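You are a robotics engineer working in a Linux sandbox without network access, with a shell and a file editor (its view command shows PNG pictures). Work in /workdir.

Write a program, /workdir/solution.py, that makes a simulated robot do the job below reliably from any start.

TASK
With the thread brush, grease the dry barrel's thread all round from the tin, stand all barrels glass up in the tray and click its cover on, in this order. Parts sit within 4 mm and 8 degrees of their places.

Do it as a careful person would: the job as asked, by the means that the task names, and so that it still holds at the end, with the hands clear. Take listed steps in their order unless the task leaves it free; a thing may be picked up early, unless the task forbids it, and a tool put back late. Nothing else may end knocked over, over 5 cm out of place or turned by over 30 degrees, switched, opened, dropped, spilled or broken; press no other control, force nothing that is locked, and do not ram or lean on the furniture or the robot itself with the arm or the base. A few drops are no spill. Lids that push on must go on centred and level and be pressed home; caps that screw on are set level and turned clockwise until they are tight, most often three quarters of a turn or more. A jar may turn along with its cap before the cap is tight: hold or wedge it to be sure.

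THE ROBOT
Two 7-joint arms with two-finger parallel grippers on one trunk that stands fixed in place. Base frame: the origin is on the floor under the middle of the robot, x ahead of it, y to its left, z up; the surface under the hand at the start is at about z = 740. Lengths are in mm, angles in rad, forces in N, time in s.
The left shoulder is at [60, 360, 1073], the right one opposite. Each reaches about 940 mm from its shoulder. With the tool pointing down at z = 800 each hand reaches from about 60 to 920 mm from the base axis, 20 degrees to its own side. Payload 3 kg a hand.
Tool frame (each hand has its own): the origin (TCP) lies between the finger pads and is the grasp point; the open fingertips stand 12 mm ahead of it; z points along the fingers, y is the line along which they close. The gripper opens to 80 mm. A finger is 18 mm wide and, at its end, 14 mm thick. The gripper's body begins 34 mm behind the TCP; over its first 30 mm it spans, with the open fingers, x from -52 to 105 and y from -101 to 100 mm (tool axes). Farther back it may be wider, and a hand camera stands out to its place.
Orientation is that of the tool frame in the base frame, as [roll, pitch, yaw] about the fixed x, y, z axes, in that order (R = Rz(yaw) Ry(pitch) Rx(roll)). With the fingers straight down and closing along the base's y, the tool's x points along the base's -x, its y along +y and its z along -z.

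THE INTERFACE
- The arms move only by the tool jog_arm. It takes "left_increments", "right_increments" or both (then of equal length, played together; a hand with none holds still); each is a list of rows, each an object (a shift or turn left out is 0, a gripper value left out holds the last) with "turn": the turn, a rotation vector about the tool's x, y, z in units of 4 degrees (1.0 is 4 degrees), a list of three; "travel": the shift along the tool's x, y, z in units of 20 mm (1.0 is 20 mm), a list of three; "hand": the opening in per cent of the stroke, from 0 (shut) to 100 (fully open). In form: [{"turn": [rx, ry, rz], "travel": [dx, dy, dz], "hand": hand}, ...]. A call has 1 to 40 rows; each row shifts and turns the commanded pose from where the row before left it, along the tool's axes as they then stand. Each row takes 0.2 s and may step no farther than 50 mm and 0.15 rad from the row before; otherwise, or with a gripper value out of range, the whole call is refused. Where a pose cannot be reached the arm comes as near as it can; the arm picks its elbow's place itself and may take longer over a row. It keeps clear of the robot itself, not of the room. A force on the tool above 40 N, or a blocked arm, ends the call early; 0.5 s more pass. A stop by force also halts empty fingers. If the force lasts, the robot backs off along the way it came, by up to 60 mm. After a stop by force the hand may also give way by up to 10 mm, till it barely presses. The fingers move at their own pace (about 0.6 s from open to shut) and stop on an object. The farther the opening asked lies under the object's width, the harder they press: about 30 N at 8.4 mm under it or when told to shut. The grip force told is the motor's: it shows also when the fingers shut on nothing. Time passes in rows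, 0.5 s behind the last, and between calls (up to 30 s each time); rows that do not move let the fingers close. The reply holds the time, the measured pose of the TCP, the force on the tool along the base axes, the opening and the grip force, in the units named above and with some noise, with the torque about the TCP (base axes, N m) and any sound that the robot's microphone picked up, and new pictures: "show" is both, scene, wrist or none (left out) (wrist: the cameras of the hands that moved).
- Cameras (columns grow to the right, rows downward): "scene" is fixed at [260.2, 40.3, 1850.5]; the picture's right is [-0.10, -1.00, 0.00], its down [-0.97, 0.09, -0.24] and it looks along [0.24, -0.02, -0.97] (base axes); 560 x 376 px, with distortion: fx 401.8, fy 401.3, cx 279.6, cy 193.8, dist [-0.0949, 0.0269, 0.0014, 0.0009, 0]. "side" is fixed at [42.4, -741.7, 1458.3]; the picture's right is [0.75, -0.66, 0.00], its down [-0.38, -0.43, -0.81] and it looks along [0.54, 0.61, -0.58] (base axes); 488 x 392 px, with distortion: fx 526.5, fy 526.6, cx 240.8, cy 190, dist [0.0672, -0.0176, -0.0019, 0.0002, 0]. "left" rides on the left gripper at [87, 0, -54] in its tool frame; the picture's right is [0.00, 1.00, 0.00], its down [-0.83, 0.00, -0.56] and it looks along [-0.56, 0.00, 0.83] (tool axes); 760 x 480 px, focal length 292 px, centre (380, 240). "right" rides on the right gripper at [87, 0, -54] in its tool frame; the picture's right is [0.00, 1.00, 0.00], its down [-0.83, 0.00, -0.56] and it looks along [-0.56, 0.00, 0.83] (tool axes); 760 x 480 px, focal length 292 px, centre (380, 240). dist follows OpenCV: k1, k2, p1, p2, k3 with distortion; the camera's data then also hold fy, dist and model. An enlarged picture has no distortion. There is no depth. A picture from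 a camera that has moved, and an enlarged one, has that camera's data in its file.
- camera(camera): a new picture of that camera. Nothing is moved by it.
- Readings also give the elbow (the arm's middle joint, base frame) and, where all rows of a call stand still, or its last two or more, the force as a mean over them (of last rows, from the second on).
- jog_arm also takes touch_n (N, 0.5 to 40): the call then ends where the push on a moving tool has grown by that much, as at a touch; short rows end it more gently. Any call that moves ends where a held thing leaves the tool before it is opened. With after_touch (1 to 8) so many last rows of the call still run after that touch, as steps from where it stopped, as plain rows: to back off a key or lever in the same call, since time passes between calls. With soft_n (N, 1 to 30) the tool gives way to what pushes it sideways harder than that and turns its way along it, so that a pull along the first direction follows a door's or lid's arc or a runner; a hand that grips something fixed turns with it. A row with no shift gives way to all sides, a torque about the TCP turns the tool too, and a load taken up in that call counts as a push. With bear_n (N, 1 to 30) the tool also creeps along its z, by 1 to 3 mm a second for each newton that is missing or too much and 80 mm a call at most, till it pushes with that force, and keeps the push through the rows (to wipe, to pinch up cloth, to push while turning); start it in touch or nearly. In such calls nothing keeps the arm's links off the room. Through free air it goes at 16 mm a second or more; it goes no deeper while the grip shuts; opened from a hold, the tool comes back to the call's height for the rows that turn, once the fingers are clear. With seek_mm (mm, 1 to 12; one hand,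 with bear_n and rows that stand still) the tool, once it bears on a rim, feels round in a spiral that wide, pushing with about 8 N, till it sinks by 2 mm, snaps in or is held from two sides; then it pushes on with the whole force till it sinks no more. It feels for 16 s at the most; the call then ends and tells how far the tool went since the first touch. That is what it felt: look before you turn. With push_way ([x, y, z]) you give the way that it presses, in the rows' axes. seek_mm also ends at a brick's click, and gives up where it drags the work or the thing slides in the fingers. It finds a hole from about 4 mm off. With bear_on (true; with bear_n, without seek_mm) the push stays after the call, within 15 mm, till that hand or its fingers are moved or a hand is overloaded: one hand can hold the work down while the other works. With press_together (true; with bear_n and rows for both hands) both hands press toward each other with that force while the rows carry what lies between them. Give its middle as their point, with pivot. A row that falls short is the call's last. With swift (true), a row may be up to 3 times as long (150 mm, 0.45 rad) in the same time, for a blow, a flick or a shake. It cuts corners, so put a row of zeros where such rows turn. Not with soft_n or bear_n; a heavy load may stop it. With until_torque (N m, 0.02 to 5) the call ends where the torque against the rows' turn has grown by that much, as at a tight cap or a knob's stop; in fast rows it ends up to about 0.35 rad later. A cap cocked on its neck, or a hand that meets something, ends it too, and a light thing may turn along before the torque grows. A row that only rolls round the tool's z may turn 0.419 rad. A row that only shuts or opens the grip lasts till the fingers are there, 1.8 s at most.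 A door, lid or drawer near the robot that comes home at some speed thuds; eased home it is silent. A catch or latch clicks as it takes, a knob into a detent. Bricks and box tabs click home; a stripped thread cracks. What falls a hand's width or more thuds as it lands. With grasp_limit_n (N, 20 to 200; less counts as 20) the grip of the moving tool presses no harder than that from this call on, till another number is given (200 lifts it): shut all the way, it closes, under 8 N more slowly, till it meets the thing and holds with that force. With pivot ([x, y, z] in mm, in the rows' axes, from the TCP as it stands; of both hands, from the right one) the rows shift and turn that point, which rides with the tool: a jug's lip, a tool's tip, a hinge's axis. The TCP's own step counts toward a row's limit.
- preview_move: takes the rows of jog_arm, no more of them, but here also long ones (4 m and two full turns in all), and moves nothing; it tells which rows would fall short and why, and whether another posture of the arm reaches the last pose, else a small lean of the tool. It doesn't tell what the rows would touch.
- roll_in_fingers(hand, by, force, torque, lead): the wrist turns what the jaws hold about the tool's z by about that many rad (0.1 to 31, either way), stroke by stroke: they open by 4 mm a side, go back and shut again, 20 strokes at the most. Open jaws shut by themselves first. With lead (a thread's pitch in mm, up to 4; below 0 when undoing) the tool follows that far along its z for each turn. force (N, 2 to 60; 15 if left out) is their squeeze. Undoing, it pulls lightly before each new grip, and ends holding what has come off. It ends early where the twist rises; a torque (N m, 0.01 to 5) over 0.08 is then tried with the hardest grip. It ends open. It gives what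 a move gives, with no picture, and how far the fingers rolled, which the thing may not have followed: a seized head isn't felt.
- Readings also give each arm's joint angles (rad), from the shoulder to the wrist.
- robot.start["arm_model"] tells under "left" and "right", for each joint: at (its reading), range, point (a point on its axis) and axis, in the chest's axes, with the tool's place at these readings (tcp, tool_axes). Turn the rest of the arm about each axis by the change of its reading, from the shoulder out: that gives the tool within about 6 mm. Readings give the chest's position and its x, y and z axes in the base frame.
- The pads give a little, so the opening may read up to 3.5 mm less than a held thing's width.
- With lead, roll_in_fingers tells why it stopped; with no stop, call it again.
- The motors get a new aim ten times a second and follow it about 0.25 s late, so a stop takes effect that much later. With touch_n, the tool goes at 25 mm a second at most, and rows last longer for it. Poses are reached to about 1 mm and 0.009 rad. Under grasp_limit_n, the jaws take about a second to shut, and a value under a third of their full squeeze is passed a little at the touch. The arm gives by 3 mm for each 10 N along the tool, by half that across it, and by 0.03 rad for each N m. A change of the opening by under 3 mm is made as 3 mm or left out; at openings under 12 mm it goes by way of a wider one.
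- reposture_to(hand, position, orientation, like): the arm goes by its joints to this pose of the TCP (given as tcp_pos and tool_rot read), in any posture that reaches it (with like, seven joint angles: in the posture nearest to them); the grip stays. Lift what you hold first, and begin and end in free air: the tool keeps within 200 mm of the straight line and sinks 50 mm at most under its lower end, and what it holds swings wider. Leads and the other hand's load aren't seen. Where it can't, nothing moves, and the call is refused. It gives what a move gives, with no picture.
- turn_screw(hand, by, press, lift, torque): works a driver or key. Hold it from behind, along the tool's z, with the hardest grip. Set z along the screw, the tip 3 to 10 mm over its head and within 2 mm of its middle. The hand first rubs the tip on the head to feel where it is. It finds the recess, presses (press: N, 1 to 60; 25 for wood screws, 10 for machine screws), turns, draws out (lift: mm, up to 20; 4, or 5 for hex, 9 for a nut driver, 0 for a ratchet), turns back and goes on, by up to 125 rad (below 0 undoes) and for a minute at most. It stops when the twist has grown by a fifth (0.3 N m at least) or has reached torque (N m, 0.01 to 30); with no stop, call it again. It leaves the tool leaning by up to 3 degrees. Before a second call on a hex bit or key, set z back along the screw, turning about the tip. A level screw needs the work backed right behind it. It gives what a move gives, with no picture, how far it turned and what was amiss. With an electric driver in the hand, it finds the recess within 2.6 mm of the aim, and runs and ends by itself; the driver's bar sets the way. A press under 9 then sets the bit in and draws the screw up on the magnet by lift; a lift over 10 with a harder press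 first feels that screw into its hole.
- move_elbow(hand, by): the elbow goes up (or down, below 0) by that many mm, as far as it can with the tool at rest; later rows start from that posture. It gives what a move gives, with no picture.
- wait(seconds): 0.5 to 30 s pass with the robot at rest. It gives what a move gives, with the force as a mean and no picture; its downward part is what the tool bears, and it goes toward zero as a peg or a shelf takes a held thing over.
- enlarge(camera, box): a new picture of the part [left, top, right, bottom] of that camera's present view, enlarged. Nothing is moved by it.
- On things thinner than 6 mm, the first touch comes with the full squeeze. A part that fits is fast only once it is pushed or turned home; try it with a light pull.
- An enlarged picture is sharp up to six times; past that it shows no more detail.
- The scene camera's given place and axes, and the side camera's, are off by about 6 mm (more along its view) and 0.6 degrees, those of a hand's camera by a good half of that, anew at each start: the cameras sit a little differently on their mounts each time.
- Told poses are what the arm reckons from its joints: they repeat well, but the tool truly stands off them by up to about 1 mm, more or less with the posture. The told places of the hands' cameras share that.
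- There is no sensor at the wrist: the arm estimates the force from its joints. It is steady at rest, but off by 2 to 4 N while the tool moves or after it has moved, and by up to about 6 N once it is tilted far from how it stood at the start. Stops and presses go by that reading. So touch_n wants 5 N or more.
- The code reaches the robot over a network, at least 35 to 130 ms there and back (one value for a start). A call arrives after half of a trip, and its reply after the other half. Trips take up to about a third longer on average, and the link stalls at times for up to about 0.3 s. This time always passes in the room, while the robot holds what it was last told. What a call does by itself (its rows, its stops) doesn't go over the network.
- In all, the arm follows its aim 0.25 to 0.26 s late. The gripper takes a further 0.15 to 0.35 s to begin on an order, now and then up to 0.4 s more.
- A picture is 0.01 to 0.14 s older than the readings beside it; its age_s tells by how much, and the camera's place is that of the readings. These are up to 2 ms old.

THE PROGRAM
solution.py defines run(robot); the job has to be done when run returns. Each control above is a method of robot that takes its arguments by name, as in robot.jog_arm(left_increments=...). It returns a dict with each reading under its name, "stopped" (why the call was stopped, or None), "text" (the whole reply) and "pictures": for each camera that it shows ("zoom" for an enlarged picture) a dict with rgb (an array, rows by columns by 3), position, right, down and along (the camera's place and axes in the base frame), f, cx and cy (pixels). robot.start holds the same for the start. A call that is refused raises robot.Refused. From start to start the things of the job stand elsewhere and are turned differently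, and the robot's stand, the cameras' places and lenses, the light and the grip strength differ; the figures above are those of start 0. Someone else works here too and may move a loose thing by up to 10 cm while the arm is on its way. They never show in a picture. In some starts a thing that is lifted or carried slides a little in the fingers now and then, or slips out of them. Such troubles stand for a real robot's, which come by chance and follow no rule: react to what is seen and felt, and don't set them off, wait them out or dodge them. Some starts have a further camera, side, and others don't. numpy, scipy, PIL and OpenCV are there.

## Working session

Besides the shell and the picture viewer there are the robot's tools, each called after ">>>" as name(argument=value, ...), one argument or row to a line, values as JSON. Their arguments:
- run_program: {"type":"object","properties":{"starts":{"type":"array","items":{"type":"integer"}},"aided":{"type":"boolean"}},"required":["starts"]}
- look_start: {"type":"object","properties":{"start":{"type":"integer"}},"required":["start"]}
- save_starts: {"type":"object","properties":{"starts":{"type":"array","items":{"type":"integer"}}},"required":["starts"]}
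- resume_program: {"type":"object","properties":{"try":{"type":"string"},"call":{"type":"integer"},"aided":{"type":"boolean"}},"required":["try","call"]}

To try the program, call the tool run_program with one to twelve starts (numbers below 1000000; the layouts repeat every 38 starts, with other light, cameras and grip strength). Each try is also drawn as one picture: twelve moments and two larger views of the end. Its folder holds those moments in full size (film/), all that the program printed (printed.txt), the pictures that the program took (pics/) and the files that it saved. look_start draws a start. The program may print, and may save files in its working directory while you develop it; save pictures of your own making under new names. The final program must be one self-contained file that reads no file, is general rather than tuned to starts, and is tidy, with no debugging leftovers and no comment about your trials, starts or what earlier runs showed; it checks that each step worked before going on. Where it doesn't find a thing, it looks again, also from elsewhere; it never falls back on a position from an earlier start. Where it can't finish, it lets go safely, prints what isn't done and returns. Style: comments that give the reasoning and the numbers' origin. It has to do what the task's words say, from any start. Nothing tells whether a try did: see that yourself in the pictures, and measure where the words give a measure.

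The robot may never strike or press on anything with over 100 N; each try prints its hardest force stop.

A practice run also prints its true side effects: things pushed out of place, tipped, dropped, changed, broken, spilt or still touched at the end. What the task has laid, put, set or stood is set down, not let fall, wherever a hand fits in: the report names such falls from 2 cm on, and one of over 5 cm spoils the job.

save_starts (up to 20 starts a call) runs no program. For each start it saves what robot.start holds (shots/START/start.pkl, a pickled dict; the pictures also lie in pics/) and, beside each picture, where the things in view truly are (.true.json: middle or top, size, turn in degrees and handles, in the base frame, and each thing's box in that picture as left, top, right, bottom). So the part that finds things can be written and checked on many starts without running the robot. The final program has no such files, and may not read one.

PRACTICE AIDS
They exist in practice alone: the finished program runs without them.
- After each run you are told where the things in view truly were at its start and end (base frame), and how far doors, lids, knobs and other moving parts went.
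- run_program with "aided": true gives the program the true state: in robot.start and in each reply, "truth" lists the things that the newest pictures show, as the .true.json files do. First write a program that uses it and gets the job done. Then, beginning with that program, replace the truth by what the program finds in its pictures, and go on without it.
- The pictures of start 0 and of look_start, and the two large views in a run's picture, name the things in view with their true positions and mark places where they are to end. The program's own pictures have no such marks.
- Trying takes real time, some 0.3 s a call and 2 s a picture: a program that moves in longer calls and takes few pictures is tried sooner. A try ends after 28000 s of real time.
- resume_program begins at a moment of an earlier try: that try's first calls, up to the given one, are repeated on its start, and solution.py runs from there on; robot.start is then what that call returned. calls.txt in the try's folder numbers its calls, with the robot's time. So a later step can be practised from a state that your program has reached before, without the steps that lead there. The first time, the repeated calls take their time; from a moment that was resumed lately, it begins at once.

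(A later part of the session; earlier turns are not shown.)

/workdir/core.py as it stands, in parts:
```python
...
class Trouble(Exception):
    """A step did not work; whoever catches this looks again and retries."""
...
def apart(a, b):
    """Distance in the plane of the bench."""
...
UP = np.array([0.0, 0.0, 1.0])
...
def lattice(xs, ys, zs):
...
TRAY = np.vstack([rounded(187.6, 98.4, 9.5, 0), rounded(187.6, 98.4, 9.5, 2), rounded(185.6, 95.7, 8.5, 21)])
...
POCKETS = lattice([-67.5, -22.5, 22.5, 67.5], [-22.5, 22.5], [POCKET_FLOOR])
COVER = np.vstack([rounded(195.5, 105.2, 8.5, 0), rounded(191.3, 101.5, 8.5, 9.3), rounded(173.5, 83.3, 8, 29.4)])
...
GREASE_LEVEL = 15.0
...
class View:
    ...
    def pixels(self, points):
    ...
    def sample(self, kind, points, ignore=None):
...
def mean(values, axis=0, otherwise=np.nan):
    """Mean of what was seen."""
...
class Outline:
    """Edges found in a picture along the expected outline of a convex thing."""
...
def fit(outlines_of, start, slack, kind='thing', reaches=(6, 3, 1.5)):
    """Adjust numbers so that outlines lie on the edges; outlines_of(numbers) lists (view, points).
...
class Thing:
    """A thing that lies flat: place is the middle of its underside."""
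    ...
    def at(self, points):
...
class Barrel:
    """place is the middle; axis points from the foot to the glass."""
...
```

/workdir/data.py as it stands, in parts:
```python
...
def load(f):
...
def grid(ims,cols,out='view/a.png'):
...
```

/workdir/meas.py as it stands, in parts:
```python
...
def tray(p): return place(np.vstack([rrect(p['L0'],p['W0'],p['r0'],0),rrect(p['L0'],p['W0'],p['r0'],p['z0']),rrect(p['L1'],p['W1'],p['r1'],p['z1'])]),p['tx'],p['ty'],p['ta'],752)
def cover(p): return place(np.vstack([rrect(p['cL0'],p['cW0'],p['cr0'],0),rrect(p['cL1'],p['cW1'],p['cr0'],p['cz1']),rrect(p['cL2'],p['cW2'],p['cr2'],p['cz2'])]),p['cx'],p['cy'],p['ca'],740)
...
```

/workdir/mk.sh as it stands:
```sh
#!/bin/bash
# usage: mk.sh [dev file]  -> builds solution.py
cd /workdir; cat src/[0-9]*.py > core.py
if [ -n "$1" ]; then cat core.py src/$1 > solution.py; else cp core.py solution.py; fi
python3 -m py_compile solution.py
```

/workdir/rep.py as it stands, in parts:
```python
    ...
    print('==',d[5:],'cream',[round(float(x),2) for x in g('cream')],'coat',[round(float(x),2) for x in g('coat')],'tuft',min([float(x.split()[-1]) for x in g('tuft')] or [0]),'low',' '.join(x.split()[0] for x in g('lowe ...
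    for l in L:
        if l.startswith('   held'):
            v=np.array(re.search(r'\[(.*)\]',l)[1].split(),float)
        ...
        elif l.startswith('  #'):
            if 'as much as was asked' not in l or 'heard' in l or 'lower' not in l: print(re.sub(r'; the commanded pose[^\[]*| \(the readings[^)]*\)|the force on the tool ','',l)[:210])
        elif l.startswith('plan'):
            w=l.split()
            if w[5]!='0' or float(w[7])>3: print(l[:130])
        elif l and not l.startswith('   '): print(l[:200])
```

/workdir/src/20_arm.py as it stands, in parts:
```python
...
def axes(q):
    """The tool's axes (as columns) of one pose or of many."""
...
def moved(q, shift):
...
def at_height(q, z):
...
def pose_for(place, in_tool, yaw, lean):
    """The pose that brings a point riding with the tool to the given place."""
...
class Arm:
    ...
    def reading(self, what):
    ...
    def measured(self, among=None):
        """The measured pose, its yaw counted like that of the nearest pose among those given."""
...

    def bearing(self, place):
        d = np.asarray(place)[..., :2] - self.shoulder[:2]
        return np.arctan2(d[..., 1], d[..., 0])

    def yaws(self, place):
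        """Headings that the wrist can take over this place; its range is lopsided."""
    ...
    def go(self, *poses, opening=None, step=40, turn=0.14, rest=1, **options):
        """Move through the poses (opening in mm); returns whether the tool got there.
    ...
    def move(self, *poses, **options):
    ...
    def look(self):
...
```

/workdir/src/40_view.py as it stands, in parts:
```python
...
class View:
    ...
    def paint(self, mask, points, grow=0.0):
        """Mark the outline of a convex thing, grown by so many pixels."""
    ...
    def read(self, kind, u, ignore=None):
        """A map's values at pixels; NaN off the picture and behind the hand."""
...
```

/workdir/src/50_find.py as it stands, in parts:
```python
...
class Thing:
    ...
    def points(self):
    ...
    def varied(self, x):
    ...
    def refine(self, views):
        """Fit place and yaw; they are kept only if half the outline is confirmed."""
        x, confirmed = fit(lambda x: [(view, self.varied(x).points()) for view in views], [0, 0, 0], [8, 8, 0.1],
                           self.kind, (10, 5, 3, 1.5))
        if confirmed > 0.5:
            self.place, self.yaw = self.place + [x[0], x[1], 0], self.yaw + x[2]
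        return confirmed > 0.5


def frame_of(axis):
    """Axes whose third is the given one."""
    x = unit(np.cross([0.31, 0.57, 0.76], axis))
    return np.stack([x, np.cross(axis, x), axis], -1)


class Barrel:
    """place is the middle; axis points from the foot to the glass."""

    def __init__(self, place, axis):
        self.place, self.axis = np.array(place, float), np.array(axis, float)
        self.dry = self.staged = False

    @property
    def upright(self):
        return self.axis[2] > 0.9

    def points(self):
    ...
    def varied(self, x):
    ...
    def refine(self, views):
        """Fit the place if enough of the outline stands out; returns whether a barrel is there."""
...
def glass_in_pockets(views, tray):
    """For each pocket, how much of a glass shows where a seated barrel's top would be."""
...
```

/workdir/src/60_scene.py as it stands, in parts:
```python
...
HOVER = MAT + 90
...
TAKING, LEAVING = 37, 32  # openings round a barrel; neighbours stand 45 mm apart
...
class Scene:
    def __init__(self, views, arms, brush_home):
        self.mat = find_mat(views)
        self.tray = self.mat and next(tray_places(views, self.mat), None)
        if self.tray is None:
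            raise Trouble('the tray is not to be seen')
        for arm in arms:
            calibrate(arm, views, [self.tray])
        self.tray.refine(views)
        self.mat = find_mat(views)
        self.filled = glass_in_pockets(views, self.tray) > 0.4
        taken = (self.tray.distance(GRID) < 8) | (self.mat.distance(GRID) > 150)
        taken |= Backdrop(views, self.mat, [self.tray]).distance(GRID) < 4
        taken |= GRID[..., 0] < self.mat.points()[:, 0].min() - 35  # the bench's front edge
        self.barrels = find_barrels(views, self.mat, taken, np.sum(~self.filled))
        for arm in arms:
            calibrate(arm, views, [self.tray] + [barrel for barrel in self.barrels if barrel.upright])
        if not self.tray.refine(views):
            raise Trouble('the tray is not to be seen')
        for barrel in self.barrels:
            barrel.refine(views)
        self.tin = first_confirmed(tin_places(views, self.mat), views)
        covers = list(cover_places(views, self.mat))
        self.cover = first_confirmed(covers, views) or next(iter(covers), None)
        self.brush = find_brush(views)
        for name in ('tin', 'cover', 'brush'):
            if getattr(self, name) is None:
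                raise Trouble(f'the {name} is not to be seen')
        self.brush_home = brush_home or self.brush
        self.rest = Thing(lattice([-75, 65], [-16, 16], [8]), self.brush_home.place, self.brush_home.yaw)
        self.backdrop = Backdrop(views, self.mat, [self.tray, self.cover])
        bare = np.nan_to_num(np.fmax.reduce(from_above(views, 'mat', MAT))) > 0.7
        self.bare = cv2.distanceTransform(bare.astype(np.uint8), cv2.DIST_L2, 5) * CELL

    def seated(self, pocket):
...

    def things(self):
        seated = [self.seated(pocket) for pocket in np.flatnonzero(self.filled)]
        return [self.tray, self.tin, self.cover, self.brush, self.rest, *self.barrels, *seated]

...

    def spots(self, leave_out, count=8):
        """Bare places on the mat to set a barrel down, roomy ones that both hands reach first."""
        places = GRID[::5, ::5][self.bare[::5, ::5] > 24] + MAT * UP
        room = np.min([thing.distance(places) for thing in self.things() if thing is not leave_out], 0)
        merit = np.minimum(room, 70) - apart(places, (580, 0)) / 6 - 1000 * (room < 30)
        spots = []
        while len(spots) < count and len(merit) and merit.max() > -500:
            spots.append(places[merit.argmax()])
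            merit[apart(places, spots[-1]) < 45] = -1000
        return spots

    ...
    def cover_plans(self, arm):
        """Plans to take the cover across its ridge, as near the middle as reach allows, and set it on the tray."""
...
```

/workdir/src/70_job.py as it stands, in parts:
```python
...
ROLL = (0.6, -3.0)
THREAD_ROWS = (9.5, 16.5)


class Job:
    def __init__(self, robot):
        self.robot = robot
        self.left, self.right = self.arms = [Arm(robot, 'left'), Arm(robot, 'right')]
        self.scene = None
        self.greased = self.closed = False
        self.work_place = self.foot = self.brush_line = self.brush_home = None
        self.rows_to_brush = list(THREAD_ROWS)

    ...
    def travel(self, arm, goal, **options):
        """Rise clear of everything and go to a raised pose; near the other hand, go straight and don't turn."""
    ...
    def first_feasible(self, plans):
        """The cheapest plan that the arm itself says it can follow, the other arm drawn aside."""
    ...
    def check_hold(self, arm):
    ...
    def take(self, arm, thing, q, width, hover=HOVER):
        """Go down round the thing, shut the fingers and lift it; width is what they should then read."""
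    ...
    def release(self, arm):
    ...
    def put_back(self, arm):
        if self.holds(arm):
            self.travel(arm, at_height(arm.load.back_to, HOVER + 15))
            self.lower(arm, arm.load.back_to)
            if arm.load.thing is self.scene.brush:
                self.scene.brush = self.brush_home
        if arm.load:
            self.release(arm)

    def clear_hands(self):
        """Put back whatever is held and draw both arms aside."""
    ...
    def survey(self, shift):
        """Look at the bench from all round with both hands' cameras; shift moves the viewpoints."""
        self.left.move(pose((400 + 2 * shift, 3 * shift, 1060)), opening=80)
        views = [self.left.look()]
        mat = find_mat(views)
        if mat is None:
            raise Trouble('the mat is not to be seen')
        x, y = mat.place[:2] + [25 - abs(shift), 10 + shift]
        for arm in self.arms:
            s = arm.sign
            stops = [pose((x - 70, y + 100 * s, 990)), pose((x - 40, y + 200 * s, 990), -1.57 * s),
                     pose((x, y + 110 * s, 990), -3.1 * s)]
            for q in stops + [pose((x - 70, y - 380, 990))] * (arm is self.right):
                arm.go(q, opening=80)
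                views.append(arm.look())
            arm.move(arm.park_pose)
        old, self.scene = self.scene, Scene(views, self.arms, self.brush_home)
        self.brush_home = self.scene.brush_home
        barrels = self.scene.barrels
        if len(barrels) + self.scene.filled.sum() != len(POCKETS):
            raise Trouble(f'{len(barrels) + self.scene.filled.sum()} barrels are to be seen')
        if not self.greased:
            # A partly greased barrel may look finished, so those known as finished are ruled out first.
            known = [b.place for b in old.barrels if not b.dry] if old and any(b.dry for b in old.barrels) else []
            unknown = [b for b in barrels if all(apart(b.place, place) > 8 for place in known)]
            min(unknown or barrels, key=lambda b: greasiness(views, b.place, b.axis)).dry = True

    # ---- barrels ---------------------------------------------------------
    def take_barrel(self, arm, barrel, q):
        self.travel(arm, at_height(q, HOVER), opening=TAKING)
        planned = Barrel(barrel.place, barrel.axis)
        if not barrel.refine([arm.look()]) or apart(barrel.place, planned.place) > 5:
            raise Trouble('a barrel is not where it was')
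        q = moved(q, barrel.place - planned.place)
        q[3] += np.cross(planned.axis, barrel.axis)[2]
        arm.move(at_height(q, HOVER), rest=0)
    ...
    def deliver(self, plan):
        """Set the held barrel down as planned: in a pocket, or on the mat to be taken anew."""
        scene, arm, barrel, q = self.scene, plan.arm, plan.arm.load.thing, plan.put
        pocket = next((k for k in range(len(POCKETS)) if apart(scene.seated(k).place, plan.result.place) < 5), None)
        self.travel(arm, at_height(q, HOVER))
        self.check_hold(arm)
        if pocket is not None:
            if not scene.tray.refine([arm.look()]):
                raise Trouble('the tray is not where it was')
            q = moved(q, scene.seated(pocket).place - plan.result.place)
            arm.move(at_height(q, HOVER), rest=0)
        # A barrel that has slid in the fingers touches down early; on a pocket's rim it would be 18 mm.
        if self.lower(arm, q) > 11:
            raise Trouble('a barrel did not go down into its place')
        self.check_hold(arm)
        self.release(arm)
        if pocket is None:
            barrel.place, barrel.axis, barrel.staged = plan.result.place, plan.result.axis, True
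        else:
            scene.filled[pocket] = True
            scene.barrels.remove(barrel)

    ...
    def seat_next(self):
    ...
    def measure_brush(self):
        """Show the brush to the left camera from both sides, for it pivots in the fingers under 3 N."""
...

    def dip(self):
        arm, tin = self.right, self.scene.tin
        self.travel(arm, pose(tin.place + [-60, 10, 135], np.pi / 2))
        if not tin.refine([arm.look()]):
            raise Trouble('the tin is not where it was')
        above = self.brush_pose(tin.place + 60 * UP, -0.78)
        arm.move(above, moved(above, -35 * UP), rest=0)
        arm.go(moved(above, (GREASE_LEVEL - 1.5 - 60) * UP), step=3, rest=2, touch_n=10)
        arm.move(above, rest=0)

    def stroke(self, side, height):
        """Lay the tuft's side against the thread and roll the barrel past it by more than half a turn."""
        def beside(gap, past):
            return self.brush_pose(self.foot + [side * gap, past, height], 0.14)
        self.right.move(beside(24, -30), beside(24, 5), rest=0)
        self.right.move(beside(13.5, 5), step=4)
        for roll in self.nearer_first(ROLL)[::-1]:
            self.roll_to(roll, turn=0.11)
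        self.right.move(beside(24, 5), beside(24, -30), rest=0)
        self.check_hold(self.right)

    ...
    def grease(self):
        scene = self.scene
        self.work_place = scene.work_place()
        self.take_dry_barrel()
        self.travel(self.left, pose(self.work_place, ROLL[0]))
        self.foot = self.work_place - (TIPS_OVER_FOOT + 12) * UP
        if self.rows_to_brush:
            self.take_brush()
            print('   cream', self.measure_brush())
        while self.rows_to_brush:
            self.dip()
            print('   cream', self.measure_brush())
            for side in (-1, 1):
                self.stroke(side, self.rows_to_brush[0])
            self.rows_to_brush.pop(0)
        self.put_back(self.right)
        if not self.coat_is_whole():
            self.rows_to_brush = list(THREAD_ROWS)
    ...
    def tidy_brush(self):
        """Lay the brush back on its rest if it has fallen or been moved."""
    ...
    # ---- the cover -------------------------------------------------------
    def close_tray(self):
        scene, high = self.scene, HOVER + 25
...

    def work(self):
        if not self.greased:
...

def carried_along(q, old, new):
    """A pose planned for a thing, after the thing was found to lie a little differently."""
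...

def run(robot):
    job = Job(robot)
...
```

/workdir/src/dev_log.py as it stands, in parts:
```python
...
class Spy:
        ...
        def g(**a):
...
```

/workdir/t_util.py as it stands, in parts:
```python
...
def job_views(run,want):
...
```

```bash
cd /workdir
python3 - <<'E'
import re
def sub(f,a,b,n=1):
    s=open(f).read(); assert s.count(a)>=1,(f,a); open(f,'w').write(s.replace(a,b) if n==0 else s.replace(a,b,n))
# view: the cover is clear, so it hides nothing
sub('src/40_view.py',"        if arm.load:\n","        if arm.load and arm.load.thing.kind != 'film':\n")
sub('src/50_find.py','''    """place is the middle; axis points from the foot to the glass."""
''','''    """place is the middle; axis points from the foot to the glass."""
    kind = 'thing'
''')
# scene
sub('src/60_scene.py',"        self.filled = glass_in_pockets(views, self.tray) > 0.4\n","        self.filled = glass_in_pockets(views, self.tray) > 0.4\n        self.hide_seated(views)\n")
sub('src/60_scene.py','''    def things(self):
''','''    def hide_seated(self, views):
        """Seated barrels stick out over the tray's outline and would draw its fit after them."""
        for view in views:
            for pocket in np.flatnonzero(self.filled):
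                view.paint(view.hidden, self.seated(pocket).points(), 2.5)
        return views

    def things(self):
''')
sub('src/60_scene.py','''    def spots(self, leave_out, count=8):
''','''    def viewpoints(self, arm, thing):
        """Three poses that show all of a tray-sized thing, from sides as different as reach allows."""
        qs = np.vstack([pose_for(thing.place, [-back, 0, 190], arm.yaws(thing.place), 0) for back in (50, 100, 150)])
        cost = self.cost(arm, qs, 80) + apart(qs, thing.place) / 100
        off = qs[:, 3] - arm.bearing(thing.place)
        return [qs[np.argmin(cost + 3 * np.abs(off - side))] for side in (-1.5, 0, 1.5)]

    def spots(self, leave_out, count=8):
''')
s=open('src/70_job.py').read()
a=s.index("    def close_tray(self):"); b=s.index("    def work(self):")
s=s[:a]+'''    def look_round(self, arm, thing):
        views = []
        for q in self.scene.viewpoints(arm, thing):
            self.travel(arm, q, opening=80)
            views.append(arm.look())
        return views

    def take_cover(self):
        """Measure tray and cover with the hand that is to join them, take the cover, and return the plan."""
        scene = self.scene
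        arm = self.first_feasible(plan for arm in self.arms for plan in scene.cover_plans(arm)).arm
        views = self.look_round(arm, scene.tray)
        if glass_in_pockets(views, scene.tray).min() < 0.4:
            raise Trouble('a pocket shows no glass')
        if not scene.tray.refine(scene.hide_seated(views)):
            raise Trouble('the tray is not where it was')
        if not scene.cover.refine(self.look_round(arm, scene.cover)):
            raise Trouble('the cover is not where it was')
        plan = self.first_feasible(scene.cover_plans(arm))
        self.travel(arm, at_height(plan.take, HOVER), opening=TAKING)
        if not scene.cover.is_in_place([arm.look()]):
            raise Trouble('the cover has been moved')
        self.take(arm, scene.cover, plan.take, 21.5, COVER_HOVER)
        return plan

    def close_tray(self):
        plan = self.take_cover()
        arm, put = plan.arm, plan.put
        self.travel(arm, at_height(put, COVER_HOVER))
        self.check_hold(arm)
        if not self.scene.tray.is_in_place(self.scene.hide_seated([arm.look()])):
            raise Trouble('the tray has been moved')

        # Within 2.5 mm of its place the cover drops over the tray and rests 1.3 mm short of home.
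        # Farther off it lands on the tray's top, where pressing would wedge it: feel for the place first.
        arm.move(moved(put, 16 * UP), step=5, touch_n=9, rest=0)
        dropped = arm.go(moved(put, -2 * UP), step=2, touch_n=8)
        print('   touch', dropped, (arm.measured() - put)[:3].round(1))
        if not dropped:
            arm.go(rest=5, bear_n=25, seek_mm=6, push_way=(-UP @ axes(put)).tolist())
            arm.q = arm.measured()
            print('   seek', arm.clicked(), (arm.measured() - put)[:3].round(1))
            self.check_hold(arm)
            if arm.q[2] > put[2] + 3.5 and not arm.clicked():
                raise Trouble('the cover does not go over the tray')
        self.closed = arm.clicked()
        for force in (24, 37):
            if not self.closed:
                arm.go(at_height(arm.q, put[2] - 22), step=1.5, touch_n=force)
                self.closed = arm.clicked()
                print('   pressed', self.closed, (arm.measured() - put)[:3].round(1), arm.reading('wrist_force'))
        # Clicked or not, it is not lifted again now, for the tray could come with it.
        self.cover_is_on = True
        arm.go(at_height(arm.q, put[2]), step=3)
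        self.release(arm)

'''+s[b:]
s=s.replace("self.greased = self.closed = False","self.greased = self.cover_is_on = self.closed = False")
a=s.index("def carried_along"); b=s.index("def run(robot)")
s=s[:a]+s[b:]
s=s.replace("if not scene.tray.refine([arm.look()]):","if not scene.tray.refine(scene.hide_seated([arm.look()])):")
s=s.replace("THREAD_ROWS = (9.5, 16.5)\n","THREAD_ROWS = (9.5, 16.5)\nCOVER_HOVER = HOVER + 15\n")
open('src/70_job.py','w').write(s)
sub('src/50_find.py','''        return confirmed > 0.5


def frame_of''','''        return confirmed > 0.5

    def is_in_place(self, views):
        """A rough check that leaves the place as it was measured."""
        seen = self.varied([0, 0, 0])
        return seen.refine(views) and apart(seen.points(), self.points()).max() < 6


def frame_of''')
sub('src/20_arm.py','''    def bearing(self, place):''','''    def clicked(self):
        return any('heard' in line and ('snap' in line or 'click' in line) for line in self.reply['text'].splitlines())

    def bearing(self, place):''')
E
cat > src/dev_c3.py <<'E'

_init0=Job.__init__
def init0(self,robot):
    _init0(self,robot); self.greased=True
Job.__init__=init0
E
cat src/dev_log.py src/dev_c3.py > src/dev_tmp.py; ./mk.sh dev_tmp.py; grep -n "def put_back" -A10 src/70_job.py | head -12
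```

```text
79:    def put_back(self, arm):
80-        if self.holds(arm):
81-            self.travel(arm, at_height(arm.load.back_to, HOVER + 15))
82-            self.lower(arm, arm.load.back_to)
83-            if arm.load.thing is self.scene.brush:
84-                self.scene.brush = self.brush_home
85-        if arm.load:
86-            self.release(arm)
87-
88-    def clear_hands(self):
89-        """Put back whatever is held and draw both arms aside."""
```

>>> resume_program(
  try="024_start43",
  call=262,
  aided=true,
)

```text
start 43: the program ran to its end; ended at 657 s after 49 calls; force stops 0; side effects: none; picture: runs/029_start43/film.png
truly, at the start (base frame, mm): thread brush middle [570.0, -45.0, 774.0], turned 90.0 degrees; dry barrel middle [586.0, 93.0, 770.0], turned -168.0 degrees; small blister tray middle [735.0, 59.0, 763.0], turned 30.0 degrees; finished barrel middle [816.0, 309.0, 770.0], turned -120.0 degrees; finished barrel middle [547.0, 280.0, 770.0], turned 54.0 degrees; finished barrel middle [545.0, 192.0, 770.0], turned 39.0 degrees; finished barrel middle [891.0, 194.0, 752.0], turned -90.0 degrees; finished barrel middle [582.0, 142.0, 770.0], turned 40.0 degrees; finished barrel middle [710.0, 304.0, 770.0], turned -87.0 degrees; finished barrel middle [800.0, -118.0, 770.0], turned -75.0 degrees; small clear cover middle [855.0, -300.0, 762.0], turned -7.0 degrees; grease tin middle [664.0, -86.0, 762.0], turned -111.0 degrees
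truly, at the end (base frame, mm): thread brush middle [571.0, -44.0, 774.0], turned 90.0 degrees; finished barrel middle [784.0, 112.0, 774.0], turned 134.0 degrees; small blister tray middle [735.0, 60.0, 763.0], turned 30.0 degrees; finished barrel middle [706.0, 68.0, 774.0], turned -112.0 degrees; finished barrel middle [806.0, 75.0, 774.0], turned -82.0 degrees; finished barrel middle [664.0, 47.0, 774.0], turned -21.0 degrees; finished barrel middle [727.0, 29.0, 774.0], turned 19.0 degrees; finished barrel middle [745.0, 92.0, 774.0], turned -67.0 degrees; finished barrel middle [688.0, 8.0, 774.0], turned -70.0 degrees; dry barrel middle [767.0, 52.0, 774.0], turned -150.0 degrees; small clear cover middle [735.0, 60.0, 790.0], turned 30.0 degrees
```

```bash
cd /workdir; cat runs/029_start43/out.txt | cut -c1-220
```

```text
plan 21 t 593 close_tray 0 right 1.0 [854.2, -297.5, 784.8, -0.1, 0.2] [734.2, 60.0, 812.3, 0.5, 0.2]
plan 34 t 624 close_tray 0 right 1.0 [853.7, -298.7, 784.8, -0.1, 0.2] [734.1, 59.6, 812.3, 0.5, 0.2]
   held 41 small cle [-2.4  0.7 -9.8] tilt 0
   touch True [0.1 0.1 0.2]
  # 44 close_tray stopped in row 13 (right hand): the force on the tool changed by as much as was asked; the commanded pose now lies on the row's line, as far along as the tool got ['heard: snap']
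   pressed True [ 1.3  0.9 -0.9] [0.5 0.2 2.1]
```

```bash
cd /workdir
python3 - <<'E'
def sub(f,a,b,n=1):
    s=open(f).read(); assert s.count(a)>=1,(f,a); open(f,'w').write(s.replace(a,b) if n==0 else s.replace(a,b,n))
f='src/70_job.py'
s=open(f).read()
a=s.index("    def work(self):")
s=s[:a]+'''    # ---- the whole -------------------------------------------------------
    def work(self):
        if not self.greased:
            self.grease()
        self.tidy_brush()
        for _ in range(3 * len(POCKETS)):
            if self.scene.barrels:
                self.seat_next()
        self.close_tray()

    def seated_count(self):
        return self.scene.filled.sum() if self.scene else 0

    def progress(self):
        return self.greased + self.seated_count() - len(self.rows_to_brush)

    def undone(self):
        steps = [(self.greased, 'greasing the dry barrel'),
                 (self.seated_count() == len(POCKETS), 'standing all barrels in the tray'),
                 (self.closed, 'clicking the cover on')]
        return [step for done, step in steps if not done]


def run(robot):
    job = Job(robot)
    # Whatever goes wrong, the answer is the same: empty the hands, look at everything anew, go on.
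    stuck, best = 0, job.progress()
    while stuck < PATIENCE and not job.cover_is_on:
        try:
            job.clear_hands()
            job.survey((0, 20, -20)[stuck % 3])
            job.work()
        except (Trouble, robot.Refused) as trouble:
            print('Starting over from a fresh look:', trouble)
        stuck, best = (0, job.progress()) if job.progress() > best else (stuck + 1, best)
    try:
        job.clear_hands()
    except (Trouble, robot.Refused) as trouble:
        print('The hands may not be clear:', trouble)
    print('Not done: ' + ', '.join(job.undone()) if job.undone() else 'The job is done.')
'''
s=s.replace("COVER_HOVER = HOVER + 15\n","COVER_HOVER = HOVER + 15\nPATIENCE = 9\n")
s=s.replace('''            self.dip()
            print('   cream', self.measure_brush())
''','''            self.load_brush()
''')
s=s.replace('''    def stroke(self, side, height):''','''    def load_brush(self):
        """Dip till the tuft is cream: its blue is 0.6 of its green when dry, and 0.8 with grease on."""
        for deeper in (0, 1.5, 3):
            self.dip(deeper)
            cream = self.measure_brush()
            print('   cream', cream)
            if cream > 0.68:
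                return
        raise Trouble('the brush takes up no grease')

    def stroke(self, side, height):''')
s=s.replace("def dip(self):","def dip(self, deeper):").replace("(GREASE_LEVEL - 1.5 - 60)","(GREASE_LEVEL - 1.5 - deeper - 60)")
s=s.replace("old, self.scene = self.scene, Scene(views, self.arms, self.brush_home)\n        self.brush_home = self.scene.brush_home\n","old, self.scene = self.scene, Scene(views, self.arms, self.brush_home, self.scene)\n        self.brush_home = self.scene.brush_home\n")
s=s.replace('''        if not self.greased:
            # A partly''','''        if not self.greased:
            if self.scene.filled.any():
                raise Trouble('the dry barrel has fallen into the tray')
            # A partly''')
open(f,'w').write(s)
f='src/60_scene.py'
sub(f,"def __init__(self, views, arms, brush_home):","def __init__(self, views, arms, brush_home, earlier):")
sub(f,'''        for name in ('tin', 'cover', 'brush'):
            if getattr(self, name) is None:
''','''        # What is hidden just now stays an obstacle where it was last seen; it is looked at again before use.
        for name in ('tin', 'cover', 'brush'):
            setattr(self, name, getattr(self, name) or earlier and getattr(earlier, name))
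            if getattr(self, name) is None:
''')
E
sed -i 's/Scene(\([A-Za-z]*\),\([^,]*\),None)/Scene(\1,\2,None,None)/' t_scene.py; ./mk.sh dev_log.py
```

```text
(no output)
```

>>> run_program(
  starts=[52],
  aided=true,
)

```text
start 52: the program ran to its end; ended at 1158 s after 506 calls; force stops 0; side effects: none; picture: runs/030_start52/film.png
truly, at the start (base frame, mm): thread brush middle [570.0, -45.0, 774.0], turned 90.0 degrees; dry barrel middle [783.0, 4.0, 770.0], turned -127.0 degrees; small blister tray middle [765.0, -156.0, 763.0], turned 72.0 degrees; finished barrel middle [684.0, 304.0, 770.0], turned 161.0 degrees; finished barrel middle [885.0, 188.0, 752.0], turned -88.0 degrees; finished barrel middle [770.0, 320.0, 770.0], turned 149.0 degrees; finished barrel middle [555.0, 112.0, 770.0], turned -171.0 degrees; finished barrel middle [727.0, 6.0, 770.0], turned -150.0 degrees; finished barrel middle [724.0, 109.0, 770.0], turned -35.0 degrees; finished barrel middle [804.0, 110.0, 770.0], turned -140.0 degrees; small clear cover middle [827.0, -384.0, 762.0], turned -167.0 degrees; lot hole plate middle [725.0, 215.0, 754.0], turned -94.0 degrees; grease tin middle [634.0, -117.0, 762.0], turned -93.0 degrees
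truly, at the end (base frame, mm): thread brush middle [570.0, -45.0, 774.0], turned 90.0 degrees; dry barrel middle [809.0, -98.0, 774.0], turned 179.0 degrees; small blister tray middle [765.0, -156.0, 763.0], turned 72.0 degrees; finished barrel middle [766.0, -86.0, 774.0], turned -159.0 degrees; finished barrel middle [885.0, 188.0, 752.0], turned -88.0 degrees; finished barrel middle [833.0, 298.0, 770.0], turned 161.0 degrees; finished barrel middle [795.0, -140.0, 774.0], turned 162.0 degrees; finished barrel middle [737.0, -170.0, 774.0], turned -163.0 degrees; finished barrel middle [751.0, -127.0, 774.0], turned -44.0 degrees; finished barrel middle [813.0, 115.0, 770.0], turned -151.0 degrees; small clear cover middle [827.0, -384.0, 762.0], turned -167.0 degrees
```

```bash
cd /workdir; python3 rep.py 030; grep -E "touch|seek|pressed" runs/030_*/out.txt | cut -c1-150
```

```text
== 030_start52 cream [0.61, 0.82, 0.81] coat [0.92] tuft 0.76 low 0.3 2.7 0.0 0.4 -0.8 -0.1 -0.3 0.1 -0.6 0.4 1.6 -0.4 0.4 -0.9 0.2 2.6 0.0
plan 23 t 44 grease 0 left 3.3 [782.8, 4.5, 788.4, -0.6, 0.2] [649.8, 50.7, 788.4, -1.3, 0.2]
plan 112 t 253 grease 0 left 3.1 [650.8, 50.0, 787.0, -1.0, 0.0] [650.0, 50.0, 787.0, -1.0, 0.0]
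Starting over from a fresh look: the tray is not where it was
Starting over from a fresh look: the tray is not where it was
Starting over from a fresh look: a barrel is not where it was
Starting over from a fresh look: the tray is not where it was
Starting over from a fresh look: the tray is not where it was
Starting over from a fresh look: the tray is not where it was
Starting over from a fresh look: the tray is not where it was
Starting over from a fresh look: the tray is not where it was
Starting over from a fresh look: the tray is not where it was
Starting over from a fresh look: the tray is not where it was
Not done: standing all barrels in the tray, clicking the cover on
```

```bash
cd /workdir; cat > t1.py <<'E'
from t_util import *
import sys
V=job_views('runs/030_start52',lambda s:'deliver' in s['tag'])
ims=[]
for v in V:
    T=[t for t in v.s['truth'] if 'blister' in t['name']][0]; P=[*T['centre'][:2],752]; Y=np.radians(T['yaw'])
    t0=Thing(TRAY,P,Y)
    for k in np.flatnonzero(v.s['filled']): v.paint(v.hidden,Barrel(t0.at(POCKETS[k])[0]+UP*18,UP).points(),2.5)
    x,c=fit(lambda x:[(v,t0.varied(x).points())],[0,0,0],[8,8,.1],'thing',(10,5,3,1.5)); o=Outline(v,t0.varied(x).points(),'thing',1.5)
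    print(v.s['n'],v.s['hand'][0],sum(v.s['filled']),x,round(c,2),o.count,o.seen,len(o.found))
    im=v.s['rgb'].copy(); im[v.hidden>0]//=2
    u=cv2.convexHull(np.round(v.pixels(t0.points())).astype(np.int32)); cv2.polylines(im,[u],True,(0,255,0),1)
    for p in o.found: cv2.circle(im,tuple(np.round(p).astype(int)),2,(255,255,0),-1)
    ims.append(Image.fromarray(im))
grid([ims[0],ims[3],ims[4],ims[-1]],2)
E
python3 t1.py
```

```text
Traceback (most recent call last):
  File "/workdir/t1.py", line 3, in <module>
    V=job_views('runs/030_start52',lambda s:'deliver' in s['tag'])
  File "/workdir/t_util.py", line 22, in job_views
    a.load=L and Load(None,np.array(L),None,None); v=View(s,a); v.s=s; V.append(v)
                                                     ~~~~^^^^^
  File "<string>", line 291, in __init__
AttributeError: 'NoneType' object has no attribute 'kind'
```

View /workdir/view/a.png

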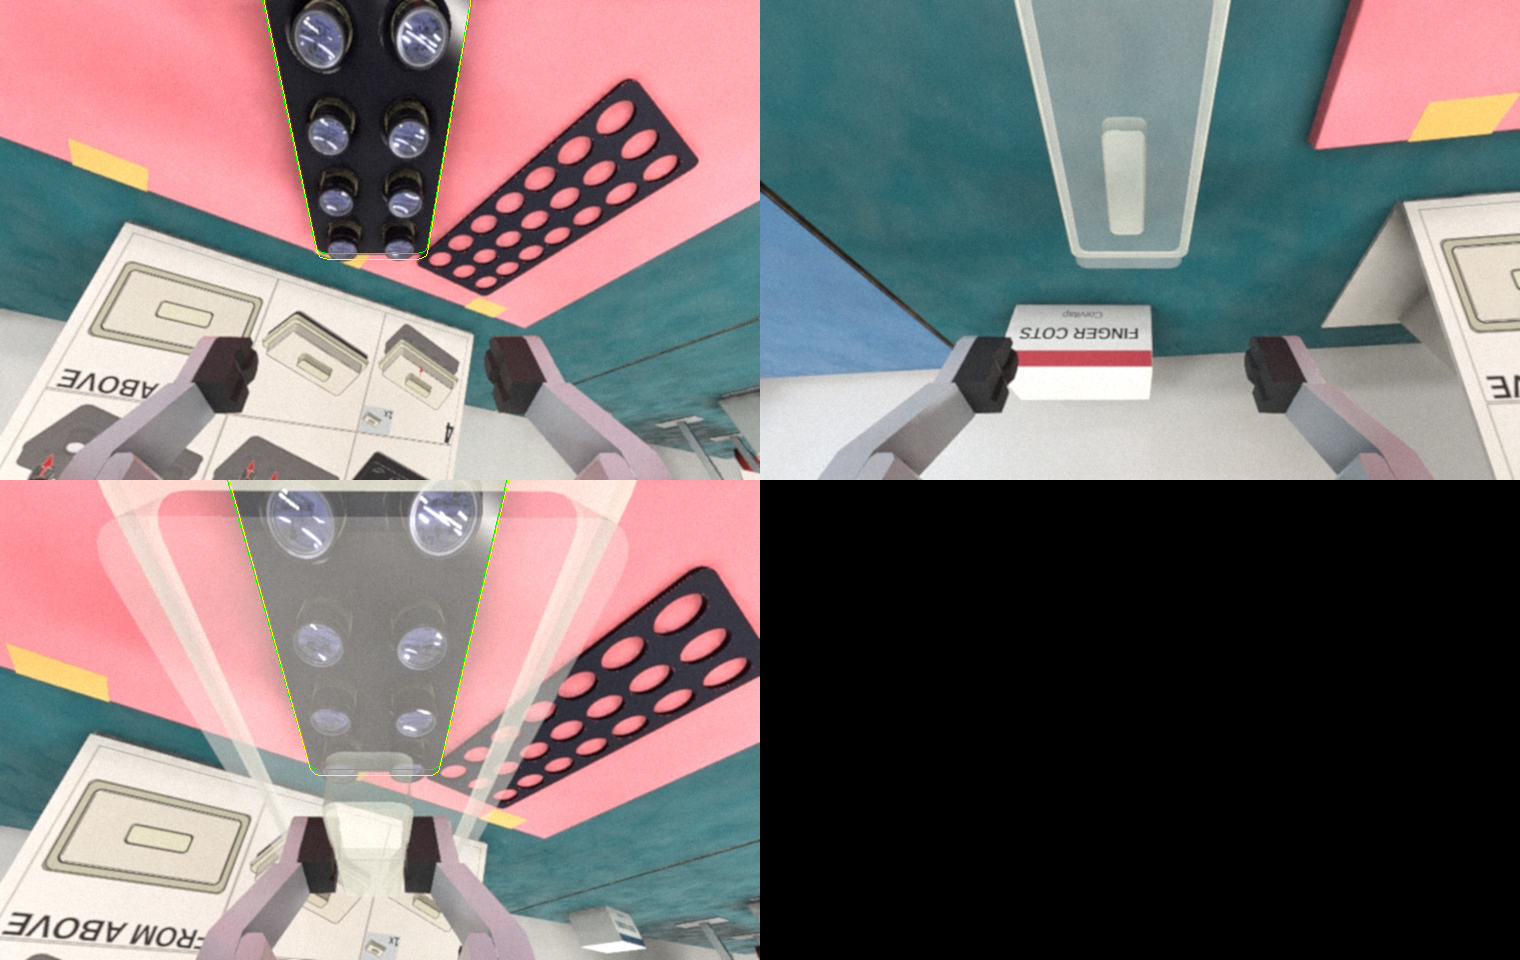

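```bash
cd /workdir; sed -i "s/a.load=L and Load(None,np.array(L),None,None)/a.load=L and Load(Thing(COVER,[0,0,0],0,'film' if len(L)==len(COVER) else 'thing'),np.array(L),None,None)/" t_util.py; python3 t1.py
```

```text
128 r 0 [ 1.48  0.8  -0.  ] 0.6 90 31 28
142 r 1 [ 1.11  0.79 -0.  ] 0.98 90 48 47
158 l 2 [ 1.07 -0.26 -0.  ] 0.8 90 79 67
174 r 3 [ 1.09  1.2  -0.  ] 0.9 90 61 58
188 r 4 [ 0.28 -0.03 -0.  ] 0.87 90 64 58
204 l 5 [ 0.02 -0.09  0.01] 0.24 90 15 12
238 l 5 [0.41 1.57 0.01] 0.22 90 15 10
295 r 5 [ 2.05 -0.25 -0.02] 0.33 90 66 28
329 r 5 [ 3.09 -0.93 -0.03] 0.24 90 67 19
363 r 5 [ 1.13 -0.88 -0.01] 0.33 90 67 27
397 r 5 [ 2.   -0.69 -0.02] 0.3 90 66 25
431 r 5 [ 2.88 -0.24 -0.03] 0.29 90 66 23
465 r 5 [ 1.11 -0.64 -0.01] 0.42 90 67 31
499 r 5 [ 1.54 -1.02 -0.03] 0.3 90 66 29
```

View /workdir/view/a.png

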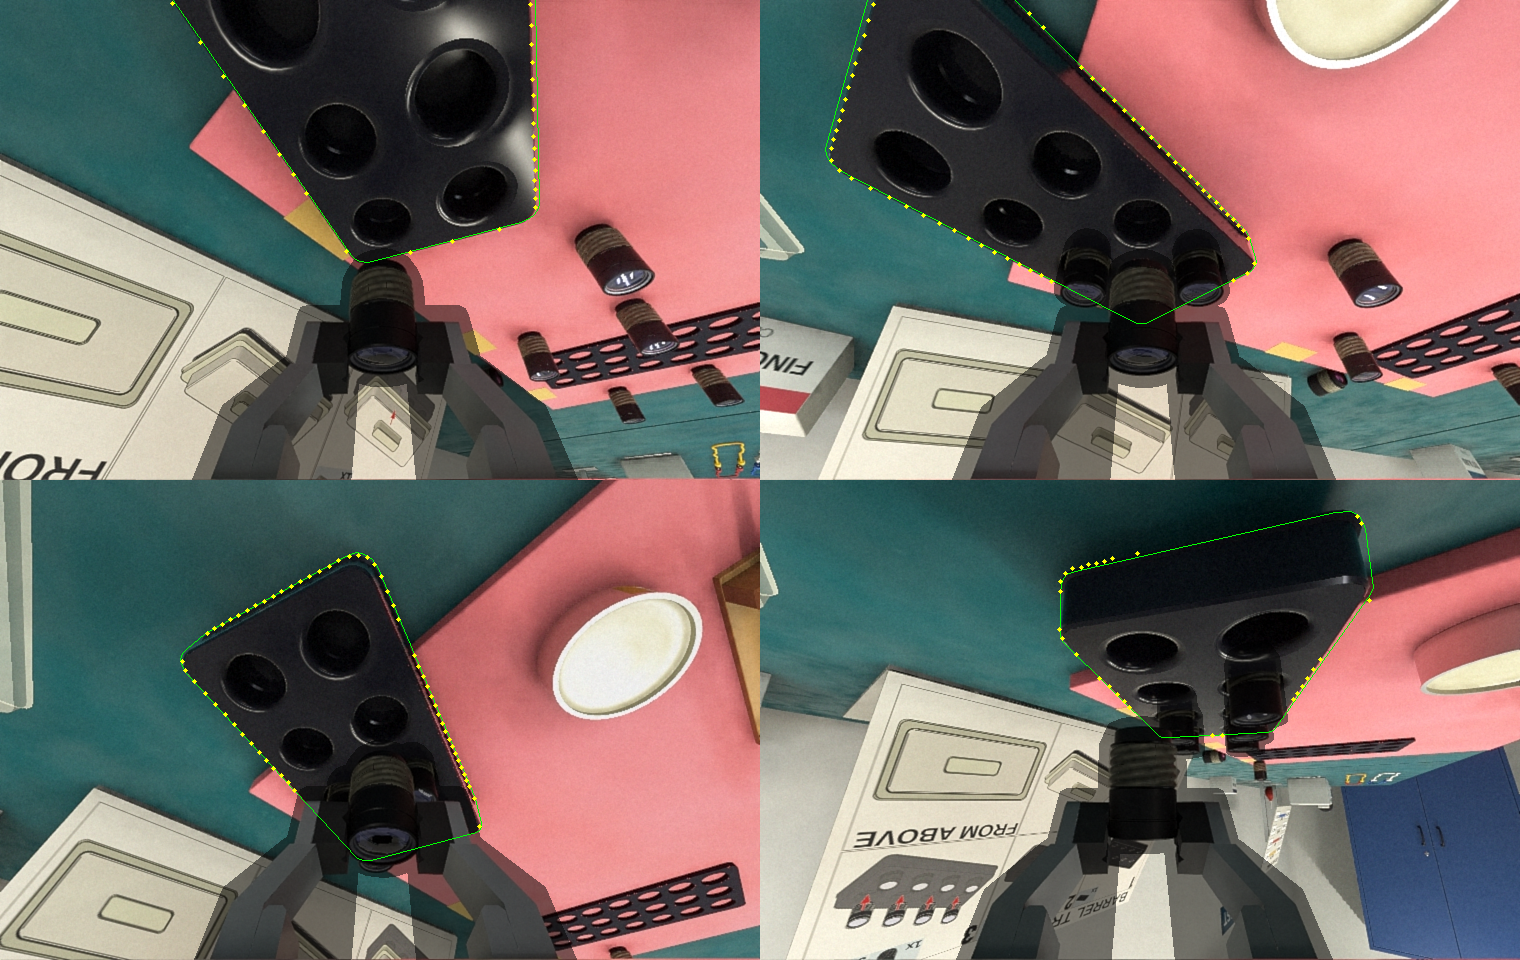

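```bash
cd /workdir; python3 - <<'E'
def sub(f,a,b,n=1):
    s=open(f).read(); assert s.count(a)>=1,(f,a); open(f,'w').write(s.replace(a,b) if n==0 else s.replace(a,b,n))
sub('src/50_find.py','''        """A rough check that leaves the place as it was measured."""
        seen = self.varied([0, 0, 0])
        return seen.refine(views) and apart(seen.points(), self.points()).max() < 6
''','''        """A rough check for views that show only a part, or an edge in shadow; the place stays as measured."""
        seen = self.varied([0, 0, 0])
        if seen.refine(views) and apart(seen.points(), self.points()).max() > 8:
            return False
        x, y, z = self.shape.max(0) - [12, 12, 0]
        top = self.at(lattice(np.linspace(-x, x, 12), np.linspace(-y, y, 6), [z]))
        share = mean(np.concatenate([view.sample(self.kind, top) for view in views]), 0, 1.0)
        print('   inplace', self.kind, share.round(2), apart(seen.points(), self.points()).max().round(1))
        return share > 0.8
''')
sub('src/70_job.py','''        if pocket is not None:
            if not scene.tray.refine(scene.hide_seated([arm.look()])):
                raise Trouble('the tray is not where it was')
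            q = moved(q, scene.seated(pocket).place - plan.result.place)
            arm.move(at_height(q, HOVER), rest=0)
''','''        if pocket is not None:
            self.check_tray(arm)
''')
sub('src/70_job.py','''        if not self.scene.tray.is_in_place(self.scene.hide_seated([arm.look()])):
            raise Trouble('the tray has been moved')
''','''        self.check_tray(arm)
''')
sub('src/70_job.py','''    # ---- barrels ------''','''    def check_tray(self, arm):
        if not self.scene.tray.is_in_place(self.scene.hide_seated([arm.look()])):
            raise Trouble('the tray has been moved')

    # ---- barrels ------''')
E
cat > t1.py <<'E'
from t_util import *
for run in ('runs/030_start52','runs/029_start43'):
  V=job_views(run,lambda s:'deliver' in s['tag'] or s['tag'].endswith(('close_tray','take_cover')))
  for v in V:
    name='cover' if v.s['tag'].endswith('take_cover') else 'blister'
    T=[t for t in v.s['truth'] if name in t['name']][0]; P=[*T['centre'][:2],T['foot_top_z'][0]]; Y=np.radians(T['yaw'])
    t0=Thing(TRAY,P,Y) if name=='blister' else Thing(COVER,P,Y,'film')
    if name=='blister':
      for k in np.flatnonzero(v.s['filled']): v.paint(v.hidden,Barrel(t0.at(POCKETS[k])[0]+UP*18,UP).points(),2.5)
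    import io,contextlib
    print(v.s['n'],name,end=' '); t0.is_in_place([v])
    with contextlib.redirect_stdout(io.StringIO()): r=[int(t0.varied([30*np.cos(a),30*np.sin(a),0]).is_in_place([v])) for a in np.arange(8)*.785]
    print('      ',r)
E
python3 t1.py | paste - -
```

```text
128 blister    inplace thing 1.0 1.9	       [0, 1, 0, 0, 0, 1, 1, 0]
142 blister    inplace thing 1.0 1.6	       [0, 1, 0, 0, 0, 1, 0, 0]
158 blister    inplace thing 1.0 1.1	       [0, 1, 1, 0, 0, 1, 1, 1]
174 blister    inplace thing 1.0 1.8	       [0, 0, 0, 0, 1, 0, 0, 0]
188 blister    inplace thing 1.0 0.5	       [0, 0, 1, 0, 0, 0, 0, 0]
204 blister    inplace thing 1.0 0.0	       [0, 1, 1, 1, 0, 1, 1, 1]
238 blister    inplace thing 1.0 0.0	       [0, 1, 1, 1, 0, 1, 1, 1]
295 blister    inplace thing 1.0 0.0	       [0, 0, 0, 0, 0, 0, 1, 0]
329 blister    inplace thing 1.0 0.0	       [0, 0, 0, 0, 0, 0, 1, 0]
363 blister    inplace thing 1.0 0.0	       [0, 0, 1, 0, 0, 0, 1, 0]
397 blister    inplace thing 1.0 0.0	       [0, 0, 0, 0, 0, 0, 1, 0]
431 blister    inplace thing 1.0 0.0	       [0, 0, 0, 0, 0, 0, 1, 0]
465 blister    inplace thing 1.0 0.0	       [0, 0, 1, 0, 0, 0, 1, 0]
499 blister    inplace thing 1.0 0.0	       [0, 0, 0, 0, 0, 0, 1, 0]
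36 cover    inplace film 0.99 1.9	       [0, 0, 0, 1, 0, 0, 0, 0]
41 blister    inplace thing 1.0 3.8	       [0, 0, 0, 0, 0, 0, 0, 0]
```

```bash
cd /workdir; sed -i 's/return share > 0.8/return share > 0.9/' src/50_find.py; ./mk.sh dev_log.py; python3 - <<'E'
s=open('rep.py').read()
s=s.replace("    for l in L:\n","    print('   ',[l.strip() for l in L if l.startswith(('   touch','   seek','   pressed'))],'inplace',min([float(x.split()[1]) for x in g('inplace')] or [0]),max([float(x.split()[2]) for x in g('inplace')] or [0]))\n    for l in L:\n")
s=s.replace("if 'as much as was asked' not in l or 'heard' in l or 'lower' not in l:","if 'close_tray stopped' in l and 'as much' in l: pass\n            elif 'as much as was asked' not in l or 'heard' in l or 'lower' not in l:")
s=s.replace("float(w[7])>3","float(w[7])>5")
open('rep.py','w').write(s)
E
```

```text
(no output)
```

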